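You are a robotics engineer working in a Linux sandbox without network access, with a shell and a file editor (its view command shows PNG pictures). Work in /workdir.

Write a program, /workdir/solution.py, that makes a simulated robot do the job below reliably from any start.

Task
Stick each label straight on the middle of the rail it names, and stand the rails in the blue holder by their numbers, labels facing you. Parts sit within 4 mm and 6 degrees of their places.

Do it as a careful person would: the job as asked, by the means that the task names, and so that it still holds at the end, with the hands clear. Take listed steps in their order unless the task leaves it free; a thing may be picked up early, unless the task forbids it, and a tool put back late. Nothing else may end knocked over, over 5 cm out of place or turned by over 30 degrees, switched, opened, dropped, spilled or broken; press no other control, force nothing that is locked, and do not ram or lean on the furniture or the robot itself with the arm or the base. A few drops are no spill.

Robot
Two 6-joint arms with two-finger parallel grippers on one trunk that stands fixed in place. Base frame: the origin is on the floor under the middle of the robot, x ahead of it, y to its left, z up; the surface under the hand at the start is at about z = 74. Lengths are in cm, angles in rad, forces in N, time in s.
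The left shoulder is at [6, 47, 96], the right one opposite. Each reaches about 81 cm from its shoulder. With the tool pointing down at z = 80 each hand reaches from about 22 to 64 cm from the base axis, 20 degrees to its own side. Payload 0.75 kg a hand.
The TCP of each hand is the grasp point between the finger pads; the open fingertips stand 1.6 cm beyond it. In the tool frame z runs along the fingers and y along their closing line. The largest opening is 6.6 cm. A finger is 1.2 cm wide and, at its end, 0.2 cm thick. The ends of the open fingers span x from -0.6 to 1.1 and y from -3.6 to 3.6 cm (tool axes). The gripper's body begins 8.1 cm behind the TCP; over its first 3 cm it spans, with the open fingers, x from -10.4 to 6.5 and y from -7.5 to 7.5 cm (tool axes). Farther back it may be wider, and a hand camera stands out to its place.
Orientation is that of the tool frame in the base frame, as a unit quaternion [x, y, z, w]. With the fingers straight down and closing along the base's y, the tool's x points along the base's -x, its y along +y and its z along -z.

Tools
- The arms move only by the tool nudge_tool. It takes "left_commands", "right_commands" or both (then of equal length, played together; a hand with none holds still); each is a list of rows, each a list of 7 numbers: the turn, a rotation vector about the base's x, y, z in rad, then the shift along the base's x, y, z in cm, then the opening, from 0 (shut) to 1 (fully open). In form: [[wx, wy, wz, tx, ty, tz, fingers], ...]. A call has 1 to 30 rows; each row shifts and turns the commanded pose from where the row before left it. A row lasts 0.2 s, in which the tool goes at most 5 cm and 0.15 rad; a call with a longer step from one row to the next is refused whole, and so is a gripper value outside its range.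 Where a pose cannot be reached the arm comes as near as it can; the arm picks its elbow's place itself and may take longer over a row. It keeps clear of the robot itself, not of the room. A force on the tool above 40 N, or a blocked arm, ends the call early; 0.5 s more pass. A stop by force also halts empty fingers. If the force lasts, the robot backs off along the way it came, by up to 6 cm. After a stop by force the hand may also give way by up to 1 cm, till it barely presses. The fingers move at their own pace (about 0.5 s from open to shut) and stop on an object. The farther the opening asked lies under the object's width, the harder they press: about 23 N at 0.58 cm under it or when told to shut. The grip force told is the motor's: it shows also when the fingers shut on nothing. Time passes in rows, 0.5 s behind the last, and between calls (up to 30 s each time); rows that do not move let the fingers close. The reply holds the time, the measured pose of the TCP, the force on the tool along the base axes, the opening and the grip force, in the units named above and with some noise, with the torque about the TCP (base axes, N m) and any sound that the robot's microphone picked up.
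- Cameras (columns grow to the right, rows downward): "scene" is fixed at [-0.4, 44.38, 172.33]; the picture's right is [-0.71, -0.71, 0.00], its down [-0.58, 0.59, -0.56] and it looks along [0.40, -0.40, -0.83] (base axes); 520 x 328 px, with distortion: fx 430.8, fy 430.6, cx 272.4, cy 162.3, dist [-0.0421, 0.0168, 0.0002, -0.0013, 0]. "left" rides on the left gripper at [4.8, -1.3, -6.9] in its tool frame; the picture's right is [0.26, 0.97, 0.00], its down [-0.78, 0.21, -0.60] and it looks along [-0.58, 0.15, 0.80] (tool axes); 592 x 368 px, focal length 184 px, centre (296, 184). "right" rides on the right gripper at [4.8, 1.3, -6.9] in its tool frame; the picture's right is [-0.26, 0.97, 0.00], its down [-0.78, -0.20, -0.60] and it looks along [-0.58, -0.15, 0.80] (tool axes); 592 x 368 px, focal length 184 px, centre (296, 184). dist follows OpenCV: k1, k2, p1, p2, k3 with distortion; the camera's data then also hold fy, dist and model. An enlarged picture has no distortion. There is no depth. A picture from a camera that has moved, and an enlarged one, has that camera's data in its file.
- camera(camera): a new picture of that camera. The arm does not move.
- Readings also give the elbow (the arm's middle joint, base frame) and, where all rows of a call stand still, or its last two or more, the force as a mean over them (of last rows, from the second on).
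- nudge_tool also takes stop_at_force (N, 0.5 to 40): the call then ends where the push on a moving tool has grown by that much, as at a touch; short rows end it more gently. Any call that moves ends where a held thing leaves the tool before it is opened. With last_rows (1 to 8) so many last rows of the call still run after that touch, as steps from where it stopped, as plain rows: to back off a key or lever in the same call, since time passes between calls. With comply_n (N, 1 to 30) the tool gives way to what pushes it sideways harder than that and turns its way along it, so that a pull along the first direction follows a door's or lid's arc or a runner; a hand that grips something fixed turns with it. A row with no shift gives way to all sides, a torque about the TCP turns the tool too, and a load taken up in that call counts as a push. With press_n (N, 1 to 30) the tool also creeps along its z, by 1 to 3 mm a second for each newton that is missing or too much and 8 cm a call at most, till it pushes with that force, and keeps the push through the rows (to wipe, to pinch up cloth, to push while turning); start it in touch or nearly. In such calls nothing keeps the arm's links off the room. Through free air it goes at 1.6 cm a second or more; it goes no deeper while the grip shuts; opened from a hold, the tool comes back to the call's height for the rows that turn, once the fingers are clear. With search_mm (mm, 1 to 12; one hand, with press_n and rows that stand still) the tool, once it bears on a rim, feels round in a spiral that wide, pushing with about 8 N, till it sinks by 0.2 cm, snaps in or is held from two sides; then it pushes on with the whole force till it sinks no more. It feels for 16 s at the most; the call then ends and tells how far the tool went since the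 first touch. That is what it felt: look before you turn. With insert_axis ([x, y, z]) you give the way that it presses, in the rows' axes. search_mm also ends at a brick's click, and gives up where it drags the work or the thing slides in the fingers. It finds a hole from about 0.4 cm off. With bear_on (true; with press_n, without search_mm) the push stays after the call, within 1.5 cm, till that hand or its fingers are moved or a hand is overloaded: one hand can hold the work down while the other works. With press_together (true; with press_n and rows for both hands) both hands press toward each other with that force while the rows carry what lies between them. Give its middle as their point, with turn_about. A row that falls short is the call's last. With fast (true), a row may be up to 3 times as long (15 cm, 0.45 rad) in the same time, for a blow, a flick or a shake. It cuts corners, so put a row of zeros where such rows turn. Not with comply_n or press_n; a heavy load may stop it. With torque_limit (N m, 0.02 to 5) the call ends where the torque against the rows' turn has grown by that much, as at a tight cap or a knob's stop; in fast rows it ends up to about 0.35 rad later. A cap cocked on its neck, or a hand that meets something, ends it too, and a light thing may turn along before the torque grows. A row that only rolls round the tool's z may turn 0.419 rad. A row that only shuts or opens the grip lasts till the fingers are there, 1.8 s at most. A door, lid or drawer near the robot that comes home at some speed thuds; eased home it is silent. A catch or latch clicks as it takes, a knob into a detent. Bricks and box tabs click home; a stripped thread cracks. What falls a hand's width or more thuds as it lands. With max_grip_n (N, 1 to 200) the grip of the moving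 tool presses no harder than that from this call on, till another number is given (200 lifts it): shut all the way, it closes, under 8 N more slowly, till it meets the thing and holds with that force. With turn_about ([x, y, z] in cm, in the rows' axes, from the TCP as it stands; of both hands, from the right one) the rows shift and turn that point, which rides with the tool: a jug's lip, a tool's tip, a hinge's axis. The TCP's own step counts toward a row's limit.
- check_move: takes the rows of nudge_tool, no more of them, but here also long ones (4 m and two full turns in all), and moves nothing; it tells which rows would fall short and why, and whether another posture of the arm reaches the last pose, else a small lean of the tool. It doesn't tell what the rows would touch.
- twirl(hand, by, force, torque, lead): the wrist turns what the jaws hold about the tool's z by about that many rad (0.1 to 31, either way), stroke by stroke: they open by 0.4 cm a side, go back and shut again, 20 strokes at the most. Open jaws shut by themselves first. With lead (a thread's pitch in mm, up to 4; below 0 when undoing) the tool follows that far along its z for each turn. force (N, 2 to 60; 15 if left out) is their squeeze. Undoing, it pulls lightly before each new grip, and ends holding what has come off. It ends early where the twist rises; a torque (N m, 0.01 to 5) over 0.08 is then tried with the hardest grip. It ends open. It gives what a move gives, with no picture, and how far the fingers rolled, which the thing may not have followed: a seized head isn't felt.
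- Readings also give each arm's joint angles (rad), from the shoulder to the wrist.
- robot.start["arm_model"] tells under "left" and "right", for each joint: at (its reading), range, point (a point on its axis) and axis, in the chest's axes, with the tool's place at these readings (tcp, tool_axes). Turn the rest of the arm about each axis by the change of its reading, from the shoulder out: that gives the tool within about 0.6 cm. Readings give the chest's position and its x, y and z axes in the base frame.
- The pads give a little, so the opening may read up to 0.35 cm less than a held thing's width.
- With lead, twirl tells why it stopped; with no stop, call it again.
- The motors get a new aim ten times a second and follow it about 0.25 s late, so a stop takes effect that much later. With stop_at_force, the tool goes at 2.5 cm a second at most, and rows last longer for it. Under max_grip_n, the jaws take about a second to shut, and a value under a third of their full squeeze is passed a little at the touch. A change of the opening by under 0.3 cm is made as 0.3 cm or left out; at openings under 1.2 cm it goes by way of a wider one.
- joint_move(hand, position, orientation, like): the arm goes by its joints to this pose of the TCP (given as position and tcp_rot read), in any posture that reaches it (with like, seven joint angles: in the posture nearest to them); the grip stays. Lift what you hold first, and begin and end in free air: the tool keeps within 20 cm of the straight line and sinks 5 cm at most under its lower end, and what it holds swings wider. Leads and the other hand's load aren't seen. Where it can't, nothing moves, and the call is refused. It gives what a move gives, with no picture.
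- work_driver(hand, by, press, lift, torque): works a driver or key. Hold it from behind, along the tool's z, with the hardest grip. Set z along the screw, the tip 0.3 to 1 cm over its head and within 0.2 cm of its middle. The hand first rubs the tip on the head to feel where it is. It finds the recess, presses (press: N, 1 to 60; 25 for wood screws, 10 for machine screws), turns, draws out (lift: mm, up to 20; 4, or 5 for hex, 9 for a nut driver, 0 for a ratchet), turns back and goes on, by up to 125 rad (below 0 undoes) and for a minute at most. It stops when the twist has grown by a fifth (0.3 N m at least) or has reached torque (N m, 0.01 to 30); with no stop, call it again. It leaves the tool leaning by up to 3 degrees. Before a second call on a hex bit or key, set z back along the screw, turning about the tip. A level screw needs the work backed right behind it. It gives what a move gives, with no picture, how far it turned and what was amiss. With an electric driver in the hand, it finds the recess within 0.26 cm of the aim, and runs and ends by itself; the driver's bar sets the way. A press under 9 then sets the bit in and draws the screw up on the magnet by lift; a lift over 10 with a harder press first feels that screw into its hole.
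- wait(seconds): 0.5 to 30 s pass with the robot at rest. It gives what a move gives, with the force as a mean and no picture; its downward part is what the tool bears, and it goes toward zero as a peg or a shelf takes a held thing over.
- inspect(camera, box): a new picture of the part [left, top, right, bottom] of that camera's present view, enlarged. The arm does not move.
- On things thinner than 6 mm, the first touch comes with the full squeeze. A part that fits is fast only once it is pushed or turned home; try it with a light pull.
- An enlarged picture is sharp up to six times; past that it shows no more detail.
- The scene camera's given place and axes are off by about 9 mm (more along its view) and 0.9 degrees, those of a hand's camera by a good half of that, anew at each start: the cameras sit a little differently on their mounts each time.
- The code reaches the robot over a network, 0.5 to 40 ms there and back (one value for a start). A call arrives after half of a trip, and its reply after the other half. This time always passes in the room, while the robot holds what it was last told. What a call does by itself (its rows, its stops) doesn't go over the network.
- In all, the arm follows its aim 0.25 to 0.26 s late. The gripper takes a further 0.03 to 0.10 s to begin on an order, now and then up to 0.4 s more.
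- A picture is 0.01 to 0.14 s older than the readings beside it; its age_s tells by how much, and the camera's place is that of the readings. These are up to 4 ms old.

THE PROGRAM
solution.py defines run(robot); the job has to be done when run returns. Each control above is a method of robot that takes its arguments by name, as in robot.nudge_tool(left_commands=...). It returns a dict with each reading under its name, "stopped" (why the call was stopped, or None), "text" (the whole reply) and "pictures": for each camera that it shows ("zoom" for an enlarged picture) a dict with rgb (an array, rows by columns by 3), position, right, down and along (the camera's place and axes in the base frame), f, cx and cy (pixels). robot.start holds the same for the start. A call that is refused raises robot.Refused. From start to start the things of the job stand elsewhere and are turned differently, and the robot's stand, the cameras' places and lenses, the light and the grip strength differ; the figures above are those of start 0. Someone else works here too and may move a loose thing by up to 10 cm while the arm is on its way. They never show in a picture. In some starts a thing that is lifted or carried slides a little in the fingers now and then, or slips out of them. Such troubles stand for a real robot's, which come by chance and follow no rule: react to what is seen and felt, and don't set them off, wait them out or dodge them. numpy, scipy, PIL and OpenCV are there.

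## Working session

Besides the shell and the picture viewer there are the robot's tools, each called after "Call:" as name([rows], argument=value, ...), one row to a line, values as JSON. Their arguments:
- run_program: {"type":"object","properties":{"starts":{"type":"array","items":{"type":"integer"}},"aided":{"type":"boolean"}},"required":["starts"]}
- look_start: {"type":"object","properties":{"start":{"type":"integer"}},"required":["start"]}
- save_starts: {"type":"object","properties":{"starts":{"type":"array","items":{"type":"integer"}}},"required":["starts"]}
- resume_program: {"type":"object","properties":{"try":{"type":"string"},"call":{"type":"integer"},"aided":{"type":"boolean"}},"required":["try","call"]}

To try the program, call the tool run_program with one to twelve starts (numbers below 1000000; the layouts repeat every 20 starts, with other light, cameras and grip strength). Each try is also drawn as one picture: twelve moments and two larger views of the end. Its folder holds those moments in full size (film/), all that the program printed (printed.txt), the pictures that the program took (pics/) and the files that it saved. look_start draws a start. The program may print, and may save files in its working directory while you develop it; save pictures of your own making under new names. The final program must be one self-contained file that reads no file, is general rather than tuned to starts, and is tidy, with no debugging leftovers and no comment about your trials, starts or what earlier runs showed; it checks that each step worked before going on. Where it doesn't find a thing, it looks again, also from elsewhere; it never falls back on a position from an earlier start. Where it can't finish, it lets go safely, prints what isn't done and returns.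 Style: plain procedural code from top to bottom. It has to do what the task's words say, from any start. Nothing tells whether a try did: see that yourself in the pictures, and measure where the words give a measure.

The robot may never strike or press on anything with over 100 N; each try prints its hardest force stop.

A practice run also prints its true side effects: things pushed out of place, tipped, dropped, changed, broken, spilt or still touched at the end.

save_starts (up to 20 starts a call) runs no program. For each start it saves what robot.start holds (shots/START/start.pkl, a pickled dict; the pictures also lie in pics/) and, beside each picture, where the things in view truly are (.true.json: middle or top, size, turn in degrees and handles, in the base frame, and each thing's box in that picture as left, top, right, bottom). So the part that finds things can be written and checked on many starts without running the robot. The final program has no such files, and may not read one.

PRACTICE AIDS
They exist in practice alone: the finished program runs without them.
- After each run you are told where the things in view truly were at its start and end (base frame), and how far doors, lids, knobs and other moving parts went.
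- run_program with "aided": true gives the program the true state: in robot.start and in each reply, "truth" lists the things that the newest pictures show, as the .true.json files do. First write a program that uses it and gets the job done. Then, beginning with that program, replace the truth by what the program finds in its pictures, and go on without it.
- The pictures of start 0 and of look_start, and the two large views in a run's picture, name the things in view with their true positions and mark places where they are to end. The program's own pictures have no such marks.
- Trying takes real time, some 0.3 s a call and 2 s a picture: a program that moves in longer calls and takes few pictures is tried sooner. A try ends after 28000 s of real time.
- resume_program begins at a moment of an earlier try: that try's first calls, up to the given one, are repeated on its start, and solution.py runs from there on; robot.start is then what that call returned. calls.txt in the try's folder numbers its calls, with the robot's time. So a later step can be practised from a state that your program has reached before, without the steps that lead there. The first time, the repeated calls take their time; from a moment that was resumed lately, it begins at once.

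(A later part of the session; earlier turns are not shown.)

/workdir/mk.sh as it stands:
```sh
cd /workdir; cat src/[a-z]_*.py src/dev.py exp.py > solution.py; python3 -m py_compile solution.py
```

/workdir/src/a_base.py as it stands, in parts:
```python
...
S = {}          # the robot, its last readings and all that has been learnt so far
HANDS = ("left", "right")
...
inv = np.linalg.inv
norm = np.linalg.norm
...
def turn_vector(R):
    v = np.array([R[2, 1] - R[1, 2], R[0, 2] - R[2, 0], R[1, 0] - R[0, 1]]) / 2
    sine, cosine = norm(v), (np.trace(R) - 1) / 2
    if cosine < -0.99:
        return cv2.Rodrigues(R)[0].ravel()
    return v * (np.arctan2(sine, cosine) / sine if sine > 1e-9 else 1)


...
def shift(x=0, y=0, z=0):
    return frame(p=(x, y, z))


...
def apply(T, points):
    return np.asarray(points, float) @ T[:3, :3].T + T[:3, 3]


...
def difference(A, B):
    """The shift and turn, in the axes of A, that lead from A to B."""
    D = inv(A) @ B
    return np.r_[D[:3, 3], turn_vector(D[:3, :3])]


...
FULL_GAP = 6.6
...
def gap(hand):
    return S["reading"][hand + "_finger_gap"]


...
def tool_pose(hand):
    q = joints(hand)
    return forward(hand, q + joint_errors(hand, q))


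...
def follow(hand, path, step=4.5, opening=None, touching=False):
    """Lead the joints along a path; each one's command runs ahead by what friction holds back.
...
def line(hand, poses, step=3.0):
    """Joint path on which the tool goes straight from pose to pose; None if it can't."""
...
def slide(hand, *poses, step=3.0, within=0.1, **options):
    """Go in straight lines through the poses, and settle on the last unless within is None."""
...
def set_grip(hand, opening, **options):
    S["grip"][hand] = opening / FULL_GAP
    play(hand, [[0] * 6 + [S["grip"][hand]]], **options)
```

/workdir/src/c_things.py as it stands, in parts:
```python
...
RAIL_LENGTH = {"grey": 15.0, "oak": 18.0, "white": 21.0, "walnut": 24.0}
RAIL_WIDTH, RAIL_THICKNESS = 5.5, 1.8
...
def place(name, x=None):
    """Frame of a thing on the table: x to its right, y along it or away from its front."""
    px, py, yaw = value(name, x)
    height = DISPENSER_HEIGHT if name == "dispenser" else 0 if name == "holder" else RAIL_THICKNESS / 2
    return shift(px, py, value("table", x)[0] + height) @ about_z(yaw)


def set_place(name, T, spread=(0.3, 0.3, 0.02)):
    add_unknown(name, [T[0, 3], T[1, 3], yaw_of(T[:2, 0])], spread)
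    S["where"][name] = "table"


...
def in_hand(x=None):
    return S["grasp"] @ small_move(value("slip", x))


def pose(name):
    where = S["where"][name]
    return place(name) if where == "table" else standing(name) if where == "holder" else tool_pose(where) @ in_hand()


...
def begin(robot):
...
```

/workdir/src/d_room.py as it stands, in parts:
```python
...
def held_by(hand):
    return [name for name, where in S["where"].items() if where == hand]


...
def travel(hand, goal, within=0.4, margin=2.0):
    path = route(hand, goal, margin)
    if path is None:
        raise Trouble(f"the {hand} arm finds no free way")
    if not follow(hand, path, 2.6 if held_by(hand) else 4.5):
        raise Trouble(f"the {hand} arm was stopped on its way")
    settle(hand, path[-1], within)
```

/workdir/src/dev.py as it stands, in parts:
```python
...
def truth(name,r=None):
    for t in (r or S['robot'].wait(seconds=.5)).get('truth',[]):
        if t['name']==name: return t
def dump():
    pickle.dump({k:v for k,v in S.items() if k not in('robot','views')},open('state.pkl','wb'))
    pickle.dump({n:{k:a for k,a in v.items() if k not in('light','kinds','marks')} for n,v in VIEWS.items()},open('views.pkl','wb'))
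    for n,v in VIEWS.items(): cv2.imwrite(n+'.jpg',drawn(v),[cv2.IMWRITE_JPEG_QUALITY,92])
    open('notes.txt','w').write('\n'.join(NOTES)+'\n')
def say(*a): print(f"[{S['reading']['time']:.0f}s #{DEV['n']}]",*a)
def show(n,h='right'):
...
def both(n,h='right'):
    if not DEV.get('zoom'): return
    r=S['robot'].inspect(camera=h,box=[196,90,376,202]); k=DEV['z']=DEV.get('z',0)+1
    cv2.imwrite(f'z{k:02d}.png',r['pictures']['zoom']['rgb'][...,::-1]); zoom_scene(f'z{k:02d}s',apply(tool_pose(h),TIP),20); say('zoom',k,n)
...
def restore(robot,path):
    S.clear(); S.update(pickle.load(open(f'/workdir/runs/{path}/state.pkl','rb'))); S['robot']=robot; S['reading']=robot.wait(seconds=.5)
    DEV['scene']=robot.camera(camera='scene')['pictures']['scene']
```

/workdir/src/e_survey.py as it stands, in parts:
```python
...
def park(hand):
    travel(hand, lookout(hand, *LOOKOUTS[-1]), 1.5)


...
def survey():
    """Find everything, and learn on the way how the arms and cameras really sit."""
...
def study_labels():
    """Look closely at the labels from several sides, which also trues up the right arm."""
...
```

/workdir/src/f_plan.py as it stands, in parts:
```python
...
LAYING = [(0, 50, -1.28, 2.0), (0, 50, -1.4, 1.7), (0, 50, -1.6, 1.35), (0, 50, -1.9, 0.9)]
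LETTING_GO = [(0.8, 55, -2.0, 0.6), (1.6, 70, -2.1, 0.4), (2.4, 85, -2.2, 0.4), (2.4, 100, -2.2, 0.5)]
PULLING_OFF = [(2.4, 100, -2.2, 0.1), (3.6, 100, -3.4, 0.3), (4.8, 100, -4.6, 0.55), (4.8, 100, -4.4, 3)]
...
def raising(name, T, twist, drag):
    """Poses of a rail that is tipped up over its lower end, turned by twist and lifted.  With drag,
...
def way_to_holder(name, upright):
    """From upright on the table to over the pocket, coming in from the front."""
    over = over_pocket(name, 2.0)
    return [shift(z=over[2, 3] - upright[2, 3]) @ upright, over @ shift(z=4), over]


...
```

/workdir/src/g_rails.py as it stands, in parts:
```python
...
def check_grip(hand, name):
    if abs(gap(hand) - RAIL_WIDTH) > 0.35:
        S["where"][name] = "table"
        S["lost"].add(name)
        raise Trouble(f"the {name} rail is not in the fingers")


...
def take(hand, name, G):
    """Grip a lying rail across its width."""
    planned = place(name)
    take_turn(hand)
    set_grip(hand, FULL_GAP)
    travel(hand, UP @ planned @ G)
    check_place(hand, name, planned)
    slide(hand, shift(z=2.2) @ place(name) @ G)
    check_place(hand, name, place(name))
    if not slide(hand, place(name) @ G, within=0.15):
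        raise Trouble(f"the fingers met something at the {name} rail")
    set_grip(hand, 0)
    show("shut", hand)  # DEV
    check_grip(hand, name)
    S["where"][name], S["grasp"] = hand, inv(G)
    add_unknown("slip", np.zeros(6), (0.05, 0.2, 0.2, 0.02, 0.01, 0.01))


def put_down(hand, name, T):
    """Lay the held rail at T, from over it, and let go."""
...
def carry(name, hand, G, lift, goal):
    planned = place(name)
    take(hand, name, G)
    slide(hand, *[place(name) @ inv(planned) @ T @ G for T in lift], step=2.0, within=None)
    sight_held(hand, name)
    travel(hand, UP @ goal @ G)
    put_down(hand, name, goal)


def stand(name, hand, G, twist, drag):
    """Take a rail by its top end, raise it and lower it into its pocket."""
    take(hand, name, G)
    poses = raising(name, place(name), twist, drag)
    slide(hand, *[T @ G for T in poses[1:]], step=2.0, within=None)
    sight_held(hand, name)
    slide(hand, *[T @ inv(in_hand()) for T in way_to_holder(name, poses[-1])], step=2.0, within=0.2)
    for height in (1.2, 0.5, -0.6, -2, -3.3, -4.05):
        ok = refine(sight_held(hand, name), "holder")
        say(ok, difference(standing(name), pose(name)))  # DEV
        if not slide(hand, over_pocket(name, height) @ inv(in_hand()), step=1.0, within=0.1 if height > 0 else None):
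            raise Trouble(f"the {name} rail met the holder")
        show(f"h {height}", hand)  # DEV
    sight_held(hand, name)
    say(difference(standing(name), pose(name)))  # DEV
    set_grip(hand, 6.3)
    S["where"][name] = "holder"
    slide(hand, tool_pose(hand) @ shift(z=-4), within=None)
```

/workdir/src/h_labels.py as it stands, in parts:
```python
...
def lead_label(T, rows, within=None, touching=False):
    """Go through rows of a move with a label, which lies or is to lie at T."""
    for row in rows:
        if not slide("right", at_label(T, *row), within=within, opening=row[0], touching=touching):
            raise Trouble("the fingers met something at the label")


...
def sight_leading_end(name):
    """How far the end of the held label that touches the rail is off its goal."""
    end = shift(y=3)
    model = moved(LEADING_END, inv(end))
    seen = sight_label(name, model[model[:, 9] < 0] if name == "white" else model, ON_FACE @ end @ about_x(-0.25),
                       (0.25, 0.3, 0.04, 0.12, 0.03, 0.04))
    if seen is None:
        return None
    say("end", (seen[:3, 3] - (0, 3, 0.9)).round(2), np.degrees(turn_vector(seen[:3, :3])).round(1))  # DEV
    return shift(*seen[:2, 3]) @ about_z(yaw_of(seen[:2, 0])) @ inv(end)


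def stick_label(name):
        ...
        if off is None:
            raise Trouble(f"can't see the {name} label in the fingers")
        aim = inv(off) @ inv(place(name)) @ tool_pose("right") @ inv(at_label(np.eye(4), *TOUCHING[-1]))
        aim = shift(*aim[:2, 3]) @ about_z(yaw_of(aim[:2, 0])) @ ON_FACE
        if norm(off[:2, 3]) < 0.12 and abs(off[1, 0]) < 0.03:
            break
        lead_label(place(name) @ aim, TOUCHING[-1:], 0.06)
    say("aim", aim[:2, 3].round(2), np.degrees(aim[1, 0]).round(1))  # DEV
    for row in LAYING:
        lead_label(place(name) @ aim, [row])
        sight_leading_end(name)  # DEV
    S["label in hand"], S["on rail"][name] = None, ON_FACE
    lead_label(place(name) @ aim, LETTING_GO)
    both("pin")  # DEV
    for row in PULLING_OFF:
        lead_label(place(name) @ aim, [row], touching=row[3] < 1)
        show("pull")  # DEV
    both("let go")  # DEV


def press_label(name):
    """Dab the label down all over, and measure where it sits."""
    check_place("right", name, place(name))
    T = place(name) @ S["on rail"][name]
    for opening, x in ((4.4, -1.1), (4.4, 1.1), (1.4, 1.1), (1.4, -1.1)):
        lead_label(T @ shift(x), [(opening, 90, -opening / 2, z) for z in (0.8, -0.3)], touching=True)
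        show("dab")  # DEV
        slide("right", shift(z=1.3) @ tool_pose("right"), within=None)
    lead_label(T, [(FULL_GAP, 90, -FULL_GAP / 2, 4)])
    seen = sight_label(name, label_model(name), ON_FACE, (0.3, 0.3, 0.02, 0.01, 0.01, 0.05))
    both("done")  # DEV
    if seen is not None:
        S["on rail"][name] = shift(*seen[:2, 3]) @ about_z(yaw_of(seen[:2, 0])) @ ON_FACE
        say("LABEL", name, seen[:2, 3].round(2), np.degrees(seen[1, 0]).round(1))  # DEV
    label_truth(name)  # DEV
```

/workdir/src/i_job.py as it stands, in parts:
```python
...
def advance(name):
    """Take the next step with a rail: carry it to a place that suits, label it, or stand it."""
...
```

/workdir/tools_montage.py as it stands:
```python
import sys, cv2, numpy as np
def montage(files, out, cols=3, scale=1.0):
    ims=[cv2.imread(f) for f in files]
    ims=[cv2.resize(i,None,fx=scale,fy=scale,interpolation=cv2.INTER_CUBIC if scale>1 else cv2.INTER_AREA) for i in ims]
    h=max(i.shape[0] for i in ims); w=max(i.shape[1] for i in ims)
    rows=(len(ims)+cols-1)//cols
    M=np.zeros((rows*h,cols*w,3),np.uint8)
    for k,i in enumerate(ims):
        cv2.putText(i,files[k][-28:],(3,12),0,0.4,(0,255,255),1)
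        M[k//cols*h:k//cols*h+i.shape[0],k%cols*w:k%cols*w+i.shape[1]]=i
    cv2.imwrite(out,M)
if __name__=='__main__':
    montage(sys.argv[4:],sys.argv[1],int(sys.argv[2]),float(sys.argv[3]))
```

Call:
resume_program(try="023_start39", call=55, aided=true)

```text
start 39: the program ran to its end; ended at 225 s after 148 calls; force stops 0; side effects: none; picture: runs/026_start39/film.png
truly, at the start (base frame, cm): walnut rail middle [42.5, -0.7, 74.9], turned -94.0 degrees; walnut rail label middle [37.7, -57.9, 81.6], turned -65.0 degrees; white rail middle [45.5, 21.4, 74.9], turned 103.0 degrees; white rail label middle [32.6, -47.0, 81.6], turned -65.0 degrees; oak rail middle [38.1, 10.3, 74.9], turned -79.0 degrees; oak rail label middle [40.2, -63.3, 81.6], turned -65.0 degrees; grey rail middle [34.2, -15.5, 74.9], turned -130.0 degrees; grey rail label middle [35.1, -52.4, 81.6], turned -65.0 degrees
truly, at the end (base frame, cm): walnut rail middle [42.5, -0.7, 74.9], turned -94.0 degrees; walnut rail label middle [37.7, -57.9, 81.5], turned -65.0 degrees; white rail middle [45.5, 21.4, 74.9], turned 103.0 degrees; white rail label middle [32.6, -47.0, 81.5], turned -65.0 degrees; oak rail middle [38.1, 10.3, 74.9], turned -79.0 degrees; oak rail label middle [40.2, -63.3, 81.5], turned -65.0 degrees; grey rail middle [52.0, -33.7, 82.3], turned -90.0 degrees; grey rail label middle [51.1, -33.7, 82.6], turned -90.0 degrees; part label dispenser middle [40.2, -53.4, 77.7], turned -65.0 degrees; labelling leaflet middle [75.5, -26.2, 87.3], turned -82.0 degrees
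] aim [-0.11  0.15] -0.5
[167s #13] end [-0.17 -0.23  0.05] [-22.9   0.4   0. ]
[168s #14] end [ 0.04 -0.09  0.04] [-10.    0.6  -0.7]
[169s #15] end [ 0.03 -0.23  0.07] [-4.7  0.5 -0.7]
[170s #16] end [ 0.03 -0.23  0.07] [-5.   0.4 -0.9]
[176s #16] zoom 4 pin
[176s #16] pull [ 38.1  -22.81  77.81] [-6.0, -3.7, 4.4] gap 2.38 0.0  
[177s #16] pull [ 38.14 -22.49  77.88] [-4.5, -4.1, 6.1] gap 3.6 0.4  
[178s #16] pull [ 38.2  -21.97  78.03] [-1.6, -2.8, 3.1] gap 4.79 0.3  
[179s #16] pull [ 37.96 -21.93  80.11] [-0.6, 0.1, -3.7] gap 4.77 0.1  
[179s #16] zoom 5 let go
[179s #17] check grey [-0.1   0.71 -0.  ]
[181s #17] dab [ 39.22 -24.18  77.59] [-3.2, -1.8, 3.0] gap 4.37 0.1  
[184s #17] dab [ 36.93 -24.28  77.59] [-2.5, -1.9, 2.2] gap 4.37 0.0  
[187s #17] dab [ 37.   -24.21  77.69] [0.3, 0.8, 1.7] gap 1.37 0.1  
[189s #17] dab [ 39.19 -24.26  77.59] [-3.2, -1.8, 2.4] gap 1.37 0.1  
[193s #18] zoom 6 done
[193s #18] LABEL grey [0.01 0.33] -1.2
[193s #18]    TRUE label on rail [0.  0.3 0.9] -2.0 0 [75.8, 75.9] rail [38.1, -23.9, 74.9] 180.0
[199s #19] check grey [0.01 0.02 0.  ]
[201s #20] check grey [-0.02  0.01  0.  ]
[204s #20] shut [ 38.36 -29.58  76.59] [-1.1, -0.2, 3.7] gap 5.42 33.3  
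[210s #21] slip [ 0.01 -0.    0.26 -0.03 -0.01  0.  ]
[215s #22] slip [ 0.01  0.05  0.27 -0.02 -0.01  0.  ]
[215s #22] True [-0.241  6.11  -0.213  0.014  0.007 -0.002]
[216s #22] h 1.2 [ 50.73 -33.71  93.45] [2.2, 0.8, -4.3] gap 5.42 32.7  
[216s #23] slip [ 0.    0.01  0.24 -0.02 -0.01  0.  ]
[216s #23] True [ 0.036  5.174  0.02  -0.003 -0.003  0.001]
[219s #23] h 0.5 [ 50.78 -33.72  92.7 ] [2.0, 1.5, -6.8] gap 5.42 33.0  
[219s #24] slip [ 0.    0.01  0.25 -0.02 -0.01  0.  ]
[219s #24] True [ 0.06   4.432 -0.038 -0.    -0.001  0.004]
[220s #24] h -0.6 [ 50.8  -33.69  91.84] [-1.0, 0.0, 3.1] gap 5.42 32.7  
[220s #25] slip [ 0.01 -0.    0.26 -0.03 -0.01  0.  ]
[220s #25] True [-0.023  3.561 -0.053 -0.006 -0.003 -0.005]
[221s #25] h -2 [ 50.79 -33.78  90.38] [-0.8, -0.6, 2.6] gap 5.42 33.3  
[221s #26] slip [ 0.01 -0.01  0.32 -0.04 -0.01  0.  ]
[221s #26] True [ 0.094  2.114 -0.069 -0.004 -0.005 -0.001]
[222s #26] h -3.3 [ 50.71 -33.76  89.09] [0.3, 0.3, 2.8] gap 5.42 33.3  
[222s #27] slip [ 0.01 -0.01  0.34 -0.04 -0.01  0.  ]
[222s #27] True [ 0.052  0.836 -0.007 -0.    -0.002 -0.003]
[223s #27] h -4.05 [ 50.63 -33.64  88.22] [-2.4, -0.8, 2.8] gap 5.42 32.9  
[223s #28] slip [ 0.01  0.    0.35 -0.04 -0.01  0.  ]
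[223s #28] [-0.066 -0.011  0.069  0.003  0.006 -0.001]
```

```bash
cd /workdir && d=$(ls -d runs/* | tail -1); head -32 $d/printed.txt | cut -c1-200; python3 tools_montage.py v/m1.png 4 0.62 $d/z01.png $d/z01s.png $d/z03.png $d/z03s.png $d/z04.png $d/z04s.png $d/z05.png $d/z06s.png $d/011.jpg $d/013.jpg $d/016.jpg $d/018.jpg
```

```text
[88s #0] carry grey right [ 38. -24.]
[104s #1] check grey [0.13 0.08 0.  ]
[106s #2] check grey [0.01 0.01 0.  ]
[108s #2] shut [ 34.02 -15.57  76.51] [1.7, 0.8, 4.0] gap 5.42 32.7  
[109s #3] slip [ 0.01 -0.09  0.08 -0.   -0.   -0.  ]
[112s #4] slip [ 0.01 -0.04  0.08 -0.01 -0.   -0.  ]
[116s #5] check grey [-0.04 -0.09 -0.  ]
[116s #5] pick grey 65
[124s #6] check dispenser [ 0.02 -0.13 -0.  ]
[138s #8] zoom 1 peeled
[138s #8] print 0.013950912
[152s #9] check grey [-0.09 -0.03 -0.  ]
[156s #10] check grey [ 0.   -0.03 -0.  ]
[164s #11] end [ 0.07 -0.11  0.04] [-20.5   0.    0.4]
[164s #11] zoom 2 touch
[166s #12] end [-0.04  0.02  0.01] [-22.    0.1  -0. ]
[166s #12] zoom 3 touch
[166s #12] aim [-0.11  0.15] -0.5
[167s #13] end [-0.17 -0.23  0.05] [-22.9   0.4   0. ]
[168s #14] end [ 0.04 -0.09  0.04] [-10.    0.6  -0.7]
[169s #15] end [ 0.03 -0.23  0.07] [-4.7  0.5 -0.7]
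[170s #16] end [ 0.03 -0.23  0.07] [-5.   0.4 -0.9]
[176s #16] zoom 4 pin
[176s #16] pull [ 38.1  -22.81  77.81] [-6.0, -3.7, 4.4] gap 2.38 0.0  
[177s #16] pull [ 38.14 -22.49  77.88] [-4.5, -4.1, 6.1] gap 3.6 0.4  
[178s #16] pull [ 38.2  -21.97  78.03] [-1.6, -2.8, 3.1] gap 4.79 0.3  
[179s #16] pull [ 37.96 -21.93  80.11] [-0.6, 0.1, -3.7] gap 4.77 0.1  
[179s #16] zoom 5 let go
[179s #17] check grey [-0.1   0.71 -0.  ]
[181s #17] dab [ 39.22 -24.18  77.59] [-3.2, -1.8, 3.0] gap 4.37 0.1  
[184s #17] dab [ 36.93 -24.28  77.59] [-2.5, -1.9, 2.2] gap 4.37 0.0  
[187s #17] dab [ 37.   -24.21  77.69] [0.3, 0.8, 1.7] gap 1.37 0.1  
```

View /workdir/v/m1.png

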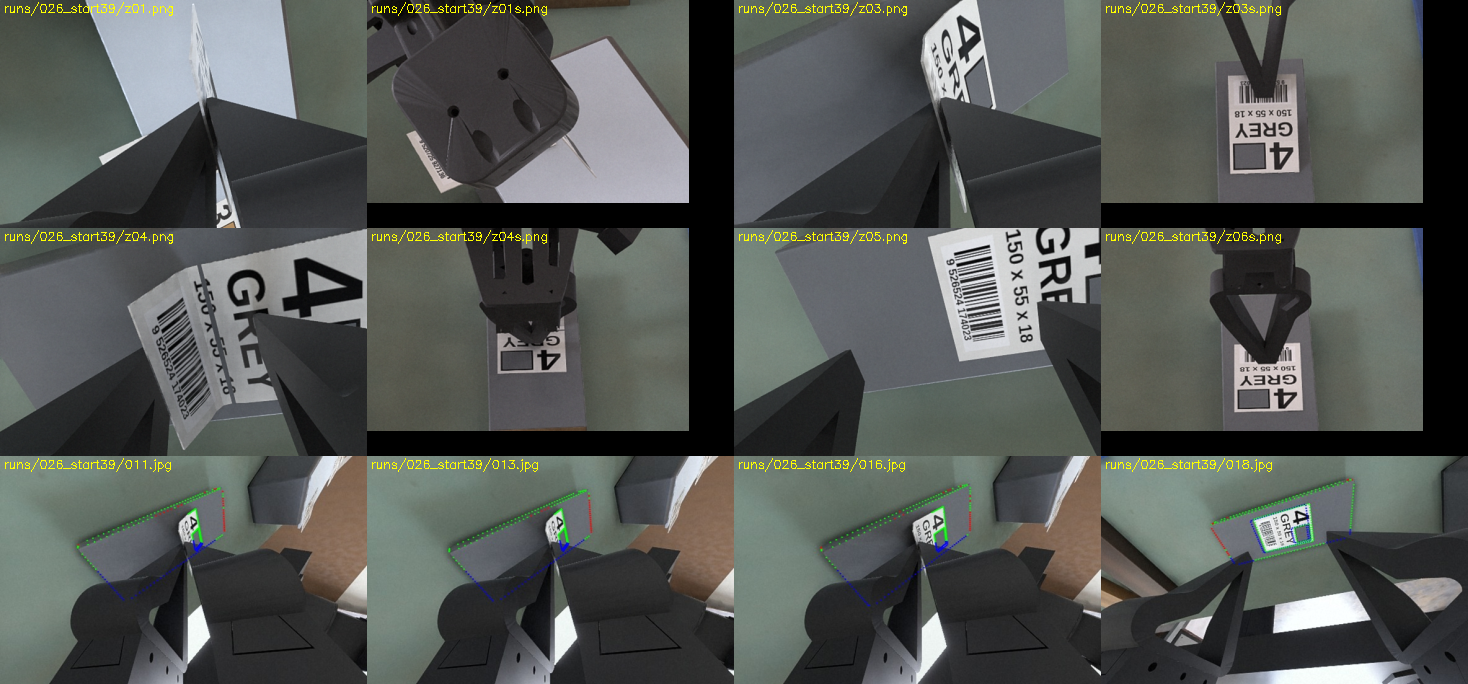

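```bash
cd /workdir && python3 - <<'E'
s=open('src/h_labels.py').read()
s=s.replace('''    lead_label(place(name) @ aim, LETTING_GO)
    both("pin")  # DEV
''','''    for row in LETTING_GO:
        lead_label(place(name) @ aim, [row])
        sight_leading_end(name)  # DEV
    both("pin")  # DEV
''').replace('''        show("pull")  # DEV
''','''        sight_leading_end(name)  # DEV
''')
s=s.replace('''np.degrees(turn_vector(seen[:3, :3])).round(1))  # DEV''','''np.degrees(turn_vector(seen[:3, :3])).round(1), rail_error(name))  # DEV''')
s=s.replace('''np.degrees(seen[1, 0]).round(1))  # DEV''','''np.degrees(seen[1, 0]).round(1), rail_error(name))  # DEV''')
open('src/h_labels.py','w').write(s)
open('src/dev.py','a').write('''def rail_error(name):
    r=S['robot'].wait(seconds=.5); b=truth(name+' rail',r); t=truth(name+' rail label',r)
    if not (b and t): return ''
    B=inv(place(name)); return 'rail true-est',apply(B,b['centre'])[:2].round(2).tolist(),b['centre'][:2],'label',(apply(B,t['centre'])-apply(B,b['centre'])).round(2).tolist()
''')
E
cat > exp.py <<'E'
def run(robot):
    restore(robot,'023_start39')
    try:
        for k in range(2): advance('grey')
    finally: dump()
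def show(*a): pass
E
bash mk.sh
```

```text
(no output)
```

Call:
resume_program(try="023_start39", call=55, aided=true)

```text
start 39: the program ran to its end; ended at 212 s after 129 calls; force stops 0; side effects: none; picture: runs/027_start39/film.png
truly, at the start (base frame, cm): walnut rail middle [42.5, -0.7, 74.9], turned -94.0 degrees; walnut rail label middle [37.7, -57.9, 81.6], turned -65.0 degrees; white rail middle [45.5, 21.4, 74.9], turned 103.0 degrees; white rail label middle [32.6, -47.0, 81.6], turned -65.0 degrees; oak rail middle [38.1, 10.3, 74.9], turned -79.0 degrees; oak rail label middle [40.2, -63.3, 81.6], turned -65.0 degrees; grey rail middle [34.2, -15.5, 74.9], turned -130.0 degrees; grey rail label middle [35.1, -52.4, 81.6], turned -65.0 degrees
truly, at the end (base frame, cm): walnut rail middle [42.5, -0.7, 74.9], turned -94.0 degrees; walnut rail label middle [37.7, -57.9, 81.5], turned -65.0 degrees; white rail middle [45.5, 21.4, 74.9], turned 103.0 degrees; white rail label middle [32.6, -47.0, 81.5], turned -65.0 degrees; oak rail middle [38.1, 10.3, 74.9], turned -79.0 degrees; oak rail label middle [40.2, -63.3, 81.5], turned -65.0 degrees; grey rail middle [38.1, -22.5, 74.9], turned 179.0 degrees; grey rail label middle [38.1, -22.5, 75.8], turned 179.0 degrees; part label dispenser middle [40.2, -53.4, 77.7], turned -65.0 degrees; labelling leaflet middle [75.5, -26.2, 87.3], turned -82.0 degrees
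[88s #0] carry grey right [ 38. -24.]
[103s #1] check grey [0.13 0.12 0.  ]
[107s #2] check grey [-0.01 -0.07  0.  ]
[111s #3] slip [ 0.01 -0.   -0.03  0.   -0.   -0.  ]
[114s #4] slip [ 0.01  0.1  -0.02 -0.   -0.   -0.  ]
[118s #5] check grey [ 0.02 -0.1   0.  ]
[118s #5] pick grey 65
[126s #6] check dispenser [ 0.03 -0.13 -0.  ]
[139s #8] print 0.014644831
[154s #9] check grey [-0.09 -0.05 -0.  ]
[156s #10] check grey [ 0.01 -0.02  0.  ]
[162s #11] end [ 0.1   0.38 -0.04] [-15.6  -0.5  -0.8] ('rail true-est', [0.19, 0.09], [37.9, -23.9], 'label', [0.1, 0.7, 2.5])
[170s #12] end [-0.05 -0.08  0.04] [-14.3  -0.3  -0. ] ('rail true-est', [0.2, 0.11], [37.9, -23.9], 'label', [0.0, 0.3, 2.4])
[170s #12] aim [ 0.02 -0.25] 0.7
[171s #13] end [-0.01  0.06  0.02] [-8.8 -0.1 -0.3] ('rail true-est', [0.19, 0.09], [37.9, -23.9], 'label', [0.0, 0.4, 2.3])
[173s #14] end [0.03 0.14 0.  ] [-4.  -0.1 -0.2] ('rail true-est', [0.2, 0.06], [37.9, -23.8], 'label', [0.0, 0.4, 2.1])
[175s #15] end [0.03 0.13 0.  ] [-4.2  0.1 -0.1] ('rail true-est', [0.19, 0.06], [37.9, -23.5], 'label', [0.1, 0.3, 1.9])
[177s #16] end [ 0.09  0.45 -0.09] [4.4 0.3 0.1] ('rail true-est', [0.24, 0.02], [37.8, -23.1], 'label', [0.1, 0.3, 1.7])
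[180s #17] end [0.07 0.09 0.02] [0.4 0.3 0. ] ('rail true-est', [0.17, 0.06], [37.7, -23.1], 'label', [0.1, 0.1, 1.4])
[182s #18] end [0.07 0.04 0.02] [-0.2  0.3 -0.2] ('rail true-est', [0.13, 0.01], [37.8, -22.9], 'label', [0.2, 0.1, 1.6])
[184s #19] end [ 0.06 -0.22  0.05] [-2.7  0.1 -0.3] ('rail true-est', [0.18, -0.28], [37.7, -22.7], 'label', [0.1, 0.3, 1.6])
[187s #20] end [-0.72  0.02  0.  ] [-5.  -0.8 -0.7] ('rail true-est', [0.12, -0.06], [37.7, -22.8], 'label', [0.1, 0.3, 1.7])
[189s #21] end [-0.73  0.03 -0.  ] [-5.  -0.8 -0.6] ('rail true-est', [0.18, -0.15], [37.9, -22.6], 'label', [0.09, 0.4, 1.7])
[192s #22] end [-0.73  0.08 -0.03] [-0.4  0.1 -0.3] ('rail true-est', [0.15, -0.13], [38.0, -22.4], 'label', [0.1, 0.0, 0.9])
[194s #23] end [-0.73  0.09 -0.04] [ 1.1  0.2 -0.1] ('rail true-est', [0.18, -0.09], [38.1, -22.5], 'label', [0.0, 0.0, 0.9])
[196s #24] end [0.03 0.07 0.  ] [-4.2 -0.5 -0.8] ('rail true-est', [0.16, -0.09], [38.1, -22.5], 'label', [0.0, 0.0, 0.9])
[196s #25] check grey [-0.02  0.02 -0.  ]
[210s #26] LABEL grey [0.03 0.07] -0.0 ('rail true-est', [0.16, -0.02], [38.1, -22.5], 'label', [0.0, 0.0, 0.9])
[210s #26]    TRUE label on rail [0.  0.  0.9] 0.0 0 [75.8, 75.9] rail [38.1, -22.5, 74.9] 179.0
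```

```bash
cd /workdir && python3 - <<'E'
s=open('src/h_labels.py').read()
s=s.replace('''    for row in LAYING:
        lead_label(place(name) @ aim, [row])
        sight_leading_end(name)  # DEV
''','''    T = place(name) @ aim
    lead_label(T, LAYING)
    sight_leading_end(name)  # DEV
''')
old=s[s.index('    for row in LETTING_GO:'):s.index('    both("let go")')]
new='''    T = place(name) @ aim
    lead_label(T, LETTING_GO[:2])
    sight_leading_end(name)  # DEV
    T = place(name) @ aim
    lead_label(T, LETTING_GO[2:])
    sight_leading_end(name)  # DEV
    both("pin")  # DEV
    lead_label(T, PULLING_OFF[:-1], touching=True)
    show("pull")  # DEV
    lead_label(T, PULLING_OFF[-1:])
'''
open('src/h_labels.py','w').write(s.replace(old,new))
s=open('src/g_rails.py').read()
s=s.replace('''    if abs(gap(hand) - RAIL_WIDTH) > 0.35:
        S["where"][name] = "table"
''','''    if abs(gap(hand) - RAIL_WIDTH) > 0.35:
        if S["where"][name] == hand:
            set_place(name, pose(name))
''')
s=s.replace('''S["where"][name], S["grasp"] = hand, inv(G)''','''S["where"][name], S["grasp"], S["way"] = hand, inv(G), [place(name)]''')
s=s.replace('''    slide(hand, *[place(name) @ inv(planned) @ T @ G for T in lift], step=2.0, within=None)
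''','''    S["way"] += [place(name) @ inv(planned) @ T for T in lift]
    slide(hand, *[T @ G for T in S["way"][1:]], step=2.0, within=None)
''')
s=s.replace('''    poses = raising(name, place(name), twist, drag)
''','''    poses = raising(name, place(name), twist, drag)
    S["way"] = poses + way_to_holder(name, poses[-1])
''')
open('src/g_rails.py','w').write(s)
open('src/i_job.py','a').write('''

def put_back(hand, name):
    """Take a held rail back the way it came and let go of it."""
    check_grip(hand, name)
    nearest = np.argmin([norm(difference(pose(name), T) * (1, 1, 1, 15, 15, 15)) for T in S["way"]])
    if nearest:
        travel(hand, S["way"][nearest] @ inv(in_hand()))
        slide(hand, *[T @ inv(in_hand()) for T in S["way"][nearest:0:-1]], step=2.0, within=None)
    put_down(hand, name, S["way"][0])


def recover():
    """After a setback: lay down what is held, and get the working hand up and free."""
    hand = S.get("working", "right")
    try:
        for name in held_by(hand):
            put_back(hand, name)
    except Trouble as trouble:
        print("Setback:", trouble)
    if not held_by(hand):
        if not (hand == "right" and S["label in hand"]) and gap(hand) > 1:
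            set_grip(hand, min(gap(hand) + 1, FULL_GAP))
        path = line(hand, [tool_pose(hand), shift(z=3) @ tool_pose(hand)])
        if path:
            follow(hand, path)


def work():
    """Do the rails one by one, the short ones first, so that no finger works beside a taller one."""
    setbacks = dict.fromkeys(RAIL_LENGTH, 0)
    for _ in range(60):
        todo = [name for name in RAIL_LENGTH if S["where"].get(name) != "holder" and setbacks[name] < 6]
        if not todo:
            return
        name = min(todo, key=lambda n: (n != S["label in hand"], setbacks[n] // 3))
        try:
            advance(name)
        except Trouble as trouble:
            print("Setback:", trouble)
            say("SETBACK", trouble); mishap(name)  # DEV
            setbacks[name] += 1
            recover()


def run(robot):
    begin(robot)
    try:
        survey()
        study_labels()
        work()
        for hand in HANDS:
            park(hand)
    except (Trouble, robot.Refused) as trouble:
        print("Stopped:", trouble)
    for name in RAIL_LENGTH:
        if name not in S["on rail"]:
            print(f"Not done: the {name} rail has no label.")
        if S["where"].get(name) != "holder":
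            print(f"Not done: the {name} rail is not in the holder.")
''')
s=open('src/dev.py').read()
s=s.replace('''def say(*a): print(f"[{S['reading']['time']:.0f}s #{DEV['n']}]",*a)''','''def say(*a): print(f"[{S['reading']['time']:.0f}s #{DEV['n']}]",*a,file=open('log.txt','a'))''')
s+='''def mishap(name):
    DEV['m']=DEV.get('m',0)+1; r=S['robot'].inspect(camera='scene',box=[100,60,480,300]); cv2.imwrite(f"m{DEV['m']}.png",r['pictures']['zoom']['rgb'][...,::-1]); say('  truth',truth(name+' rail',r) and [truth(name+' rail',r)[k] for k in('centre','yaw','tilt')])
'''
open('src/dev.py','w').write(s)
E
cat > exp.py <<'E'
job=run
def run(robot):
    try: job(robot)
    finally: dump()
E
bash mk.sh
```

```text
(no output)
```

Call:
run_program(starts=[20,21,22,23], aided=true)

```text
start 20: the program ran to its end; ended at 882 s after 749 calls; force stops 0; side effects: none; picture: runs/028_start20/film.png
truly, at the start (base frame, cm): walnut rail middle [40.4, 14.3, 74.9], turned -94.0 degrees; walnut rail label middle [30.7, -40.0, 81.6], turned -115.0 degrees; white rail middle [49.1, 38.4, 74.9], turned -83.0 degrees; white rail label middle [35.8, -29.1, 81.6], turned -115.0 degrees; oak rail middle [37.3, 25.0, 74.9], turned -81.0 degrees; oak rail label middle [28.2, -45.5, 81.6], turned -115.0 degrees; grey rail middle [33.8, -11.0, 74.9], turned -5.0 degrees; grey rail label middle [33.2, -34.6, 81.6], turned -115.0 degrees; labelling leaflet middle [67.5, -6.7, 87.3], turned -85.0 degrees; part label dispenser middle [35.8, -39.0, 77.7], turned -115.0 degrees; ribbon box middle [75.0, 34.0, 76.5], turned -100.0 degrees
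truly, at the end (base frame, cm): walnut rail middle [42.0, 2.7, 86.8], turned -90.0 degrees; walnut rail label middle [41.1, 2.8, 87.1], turned -90.0 degrees; white rail middle [42.0, -4.5, 85.3], turned -90.0 degrees; white rail label middle [41.0, -4.3, 84.6], turned -90.0 degrees; oak rail middle [42.1, -11.6, 83.8], turned -90.0 degrees; oak rail label middle [41.0, -11.5, 84.1], turned -90.0 degrees; grey rail middle [42.0, -18.9, 82.3], turned 90.0 degrees; grey rail label middle [41.1, -18.8, 82.8], turned -90.0 degrees; part label dispenser middle [35.6, -39.0, 77.7], turned -116.0 degrees
Setback: the oak rail is not in the fingers
Setback: the left arm was stopped on its way
Setback: the white rail is not in the fingers
Setback: the walnut label stayed on the dispenser

start 21: the program ran to its end; ended at 1046 s after 1147 calls; force stops 1, the hardest at 46 N; side effects: none; picture: runs/028_start21/film.png
truly, at the start (base frame, cm): walnut rail middle [38.5, -2.7, 74.9], turned -75.0 degrees; walnut rail label middle [25.1, -53.8, 81.6], turned -116.0 degrees; white rail middle [42.3, 23.5, 74.9], turned 79.0 degrees; white rail label middle [30.2, -43.0, 81.6], turned -116.0 degrees; oak rail middle [32.8, 8.7, 74.9], turned -95.0 degrees; oak rail label middle [22.5, -59.2, 81.6], turned -116.0 degrees; grey rail middle [26.2, -26.7, 74.9], turned -3.0 degrees; grey rail label middle [27.6, -48.4, 81.6], turned -116.0 degrees; labelling leaflet middle [67.6, -30.3, 87.3], turned -98.0 degrees; part label dispenser middle [30.1, -52.9, 77.7], turned -116.0 degrees
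truly, at the end (base frame, cm): walnut rail middle [28.2, 2.7, 74.9], turned 0.0 degrees; walnut rail label middle [25.1, -53.8, 81.5], turned -115.0 degrees; white rail middle [52.2, -31.5, 74.9], turned -175.0 degrees; white rail label middle [30.2, -43.0, 81.5], turned -115.0 degrees; oak rail middle [28.0, -23.9, 74.9], turned 180.0 degrees; oak rail label middle [22.5, -59.2, 81.5], turned -115.0 degrees; grey rail middle [42.0, -33.7, 82.3], turned -90.0 degrees; grey rail label middle [41.1, -33.7, 82.1], turned -90.0 degrees; part label dispenser middle [30.1, -52.9, 77.7], turned -115.0 degrees
Setback: the grey rail is not in the fingers
Setback: the oak label stayed on the dispenser
Setback: the oak label stayed on the dispenser
Setback: the oak label stayed on the dispenser
Setback: the right arm was stopped on its way
Setback: the white rail is not in the fingers
Setback: no way to handle the white rail where it lies
Setback: no way to handle the white rail where it lies
Setback: the walnut label stayed on the dispenser
Setback: the walnut label stayed on the dispenser
Setback: the walnut label stayed on the dispenser
Setback: the oak label stayed on the dispenser
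Setback: the oak label stayed on the dispenser
Setback: the oak label stayed on the dispenser
Setback: no way to handle the white rail where it lies
Setback: no way to handle the white rail where it lies
Setback: no way to handle the white rail where it lies
Setback: the walnut label stayed on the dispenser
Setback: the walnut label stayed on the dispenser
Setback: the walnut label stayed on the dispenser
Not done: the oak rail has no label.
Not done: the oak rail is not in the holder.
Not done: the white rail has no label.
Not done: the white rail is not in the holder.
Not done: the walnut rail has no label.
Not done: the walnut rail is not in the holder.

start 22: the program ran to its end; ended at 919 s after 794 calls; force stops 1, the hardest at 40 N; side effects: none; picture: runs/028_start22/film.png
truly, at the start (base frame, cm): walnut rail middle [41.0, -0.6, 74.9], turned 93.0 degrees; walnut rail label middle [46.7, -60.6, 81.6], turned -82.0 degrees; white rail middle [43.7, 20.8, 74.9], turned -125.0 degrees; white rail label middle [45.0, -48.8, 81.6], turned -82.0 degrees; oak rail middle [36.8, 8.1, 74.9], turned -89.0 degrees; oak rail label middle [47.5, -66.6, 81.6], turned -82.0 degrees; grey rail middle [29.0, -24.1, 74.9], turned -93.0 degrees; grey rail label middle [45.8, -54.7, 81.6], turned -82.0 degrees; labelling leaflet middle [71.9, -30.6, 87.3], turned -88.0 degrees
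truly, at the end (base frame, cm): walnut rail middle [43.8, -17.6, 88.7], turned 100.0 degrees; walnut rail label middle [42.9, -17.3, 88.2], turned -80.0 degrees; white rail middle [47.4, -19.7, 85.4], turned -90.0 degrees; white rail label middle [46.5, -19.9, 86.1], turned -90.0 degrees; oak rail middle [47.1, -26.7, 83.8], turned -90.0 degrees; oak rail label middle [46.1, -26.8, 83.5], turned -91.0 degrees; grey rail middle [47.0, -33.7, 82.3], turned -90.0 degrees; grey rail label middle [46.1, -33.7, 82.5], turned -90.0 degrees; part label dispenser middle [50.4, -57.1, 77.7], turned -82.0 degrees
Setback: the grey rail is not in the fingers
Setback: the oak rail is not in the fingers
Setback: the white rail is not in the fingers
Setback: the left arm was stopped on its way
Setback: the white rail is not in the fingers
Setback: the walnut rail is not in the fingers

start 23: the program ran to its end; ended at 919 s after 809 calls; force stops 0; side effects: lb label oak is still touched; picture: runs/028_start23/film.png
truly, at the start (base frame, cm): walnut rail middle [43.4, -1.5, 74.9], turned -97.0 degrees; walnut rail label middle [35.7, -46.2, 81.6], turned -67.0 degrees; white rail middle [51.2, 17.5, 74.9], turned -88.0 degrees; white rail label middle [31.1, -35.1, 81.6], turned -67.0 degrees; oak rail middle [38.1, 8.6, 74.9], turned -89.0 degrees; oak rail label middle [38.0, -51.8, 81.6], turned -67.0 degrees; grey rail middle [36.5, -17.1, 74.9], turned 59.0 degrees; grey rail label middle [33.4, -40.7, 81.6], turned -67.0 degrees; part label dispenser middle [38.3, -41.9, 77.7], turned -67.0 degrees
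truly, at the end (base frame, cm): walnut rail middle [52.0, -12.3, 86.8], turned -90.0 degrees; walnut rail label middle [51.1, -12.4, 87.0], turned -90.0 degrees; white rail middle [52.0, -19.4, 85.3], turned 90.0 degrees; white rail label middle [51.1, -19.5, 85.5], turned -90.0 degrees; oak rail middle [59.0, -26.6, 82.5], turned 91.0 degrees; oak rail label middle [11.0, -5.8, 14.1], turned 83.0 degrees; grey rail middle [35.9, -20.9, 74.9], turned -75.0 degrees; grey rail label middle [11.2, -5.0, 14.2], turned 101.0 degrees; part label dispenser middle [38.1, -41.9, 77.7], turned -69.0 degrees
Setback: can't see the grey label in the fingers
Setback: can't see the grey label in the fingers
Setback: can't see the grey label in the fingers
Setback: can't see the grey label in the fingers
Setback: can't see the grey label in the fingers
Setback: can't see the grey label in the fingers
Setback: the oak is not where it was
Setback: the white label stayed on the dispenser
Setback: the white label stayed on the dispenser
Setback: the white label stayed on the dispenser
Setback: the walnut is not where it was
Setback: the white label stayed on the dispenser
Setback: the dispenser is not where it was
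Not done: the grey rail has no label.
Not done: the grey rail is not in the holder.
```

```bash
cd /workdir; grep -v "slip\|True \[\|] h \|dab\|check" runs/028_start20/log.txt | cut -c1-170 | sed "s/('rail true-est'.*//" | tail -n +2
```

```text
[88s #21] pick grey 75
[117s #24] print 0.029001057
[138s #27] end [-0.02 -0.47  0.11] [-25.7   0.3   1. ] 
[142s #28] end [0.08 0.2  0.  ] [-24.3  -0.4  -0.8] 
[149s #29] end [-0.08 -0.04  0.04] [-19.9  -0.4  -0. ] 
[149s #29] aim [-0.08  0.19] -0.2
[153s #30] end [-0.13 -0.47  0.12] [-4.7  0.1 -0.8] 
[157s #31] end [-0.07 -0.18  0.06] [-3.3  0.4 -0.5] 
[160s #32] end [-0.11  0.61 -0.14] [-4.3 -1.4 -0.7] 
[164s #32] pull [33.09 -9.68 78.02] [-4.4, -4.7, 2.4] gap 4.83 0.0  
[178s #34] LABEL grey [-0.14  0.53] 0.2 
[178s #34]    TRUE label on rail [ 0.14 -0.59  0.9 ] 180.0 0 [75.8, 75.9] rail [33.7, -11.2, 74.9] -4.0
[194s #36] shut [ 32.67 -17.46  76.51] [3.6, 2.4, 0.6] gap 5.43 32.5  
[210s #44] [ 0.137 -0.008  0.075  0.003 -0.005  0.002]
[213s #44] carry oak left [26. -9.]
[234s #46] shut [36.58 24.77 76.68] [-1.5, 2.3, 4.7] gap 5.43 33.1  
[236s #46] SETBACK the oak rail is not in the fingers
[236s #46]   truth [[36.9, 25.3, 74.9], -81.0, 0]
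[242s #47] carry oak left [26. -9.]
[259s #49] shut [36.26 24.98 76.69] [-1.0, -0.2, 2.6] gap 5.43 33.1  
[279s #52] pick oak 70
[305s #55] print 0.048199303
[334s #58] end [ 0.3   0.53 -0.07] [-14.   -0.9  -2. ] 
[338s #59] end [-0.   -0.15  0.07] [-14.5  -2.4  -1.5] 
[344s #60] end [-0.    0.14  0.01] [-11.8  -1.9   0.3] 
[348s #61] end [-0.01 -0.17  0.07] [-15.1  -2.4  -0.6] 
[351s #61] aim [-0.08 -0.31] 3.0
[354s #62] end [-0.13 -0.22  0.09] [ 1.4 -2.7 -0.3] 
[358s #63] end [-0.1  -0.31  0.08] [0.8 0.8 1.3] 
[361s #64] end [-0.18  0.38 -0.09] [-3.4 -1.2 -0.4] 
[365s #64] pull [25.62 -6.97 77.97] [-1.9, -7.4, 2.6] gap 4.83 0.1  
[379s #66] LABEL oak [-0.13  0.32] 0.6 
[379s #66]    TRUE label on rail [-0.11  0.3   1.  ] 1.0 4 [75.8, 76.1] rail [26.3, -8.0, 74.9] 179.0
[392s #68] shut [ 25.67 -15.28  76.65] [1.1, 1.2, 2.4] gap 5.43 33.3  
[411s #76] [ 0.037 -0.088 -0.041  0.003 -0.002 -0.005]
[413s #76] carry white left [26. -9.]
[438s #78] shut [48.61 38.05 76.59] [0.5, -0.1, -0.1] gap 5.43 33.0  
[453s #79] SETBACK the left arm was stopped on its way
[453s #79]   truth [[28.2, -7.7, 74.9], 147.0, 0]
[465s #80] carry white left [26. -9.]
[489s #82] shut [27.79 -7.62 76.6 ] [2.6, -4.3, 5.2] gap 5.43 33.3  
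[499s #85] pick white 55
[531s #88] print 0.00401025
[549s #91] end [ 0.25  0.99 -0.22] [-3.1  0.   1. ] 
[557s #92] end [-0.26 -0.73  0.17] [-13.9  -0.6  -0.9] 
[560s #93] end [ 0.09  0.08 -0.01] [-5.9 -0.   0.5] 
[566s #94] end [-0.02 -0.16  0.04] [-8.7 -0.2 -0.2] 
[574s #94] aim [-0.09 -0.63] -0.5
[577s #95] end [-0.21 -0.81  0.22] [-0.7 -2.4 -2.2] 
[586s #97] pull [25.5  -7.29 78.15] [-2.8, -6.3, 2.2] gap 4.83 0.1  
[600s #99] LABEL white [-0.26 -0.74] -1.0 
[600s #99]    TRUE label on rail [-0.29 -0.71  0.9 ] -1.0 0 [75.8, 75.9] rail [26.1, -7.8, 74.9] 179.0
[616s #101] shut [ 25.57 -16.58  76.65] [-1.9, -2.5, 5.1] gap 5.43 33.4  
[632s #109] [ 0.056  0.079  0.092 -0.001 -0.002 -0.   ]
[634s #109] carry walnut left [26. -9.]
[686s #113] shut [39.72 14.12 76.72] [3.5, -2.9, 0.2] gap 5.43 33.5  
[713s #116] pick walnut 75
[748s #119] print 0.40260926
[748s #119] SETBACK the walnut label stayed on the dispenser
[748s #119]   truth [[26.8, -9.2, 74.9], -180.0, 0]
[748s #119] pick walnut 75
[769s #122] print 0.04446078
[788s #125] end [-0.12 -0.33  0.11] [-22.4  -0.6  -0.3] 
[792s #126] end [0.09 0.01 0.05] [-22.8  -0.7   0. ] 
[792s #126] aim [0.11 0.25] -0.2
[796s #127] end [-0.05 -0.31  0.12] [-5.4 -0.6 -0.8] 
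[800s #128] end [-0.11  0.52 -0.08] [-12.9  -0.5  -1.3] 
[803s #129] rail not seen
[806s #129] pull [25.89 -7.52 78.07] [-3.8, -6.3, 1.0] gap 4.83 0.1  
[820s #131] LABEL walnut [-0.1  0.3] -1.3 
[820s #131]    TRUE label on rail [-0.1  0.3  0.9] 359.0 0 [75.8, 75.9] rail [26.7, -9.1, 74.9] -180.0
[853s #135] shut [ 26.2  -19.75  76.61] [-2.9, -0.5, 3.1] gap 5.43 33.0  
[871s #143] [-0.132  1.385 -0.148 -0.004  0.    -0.006]
```

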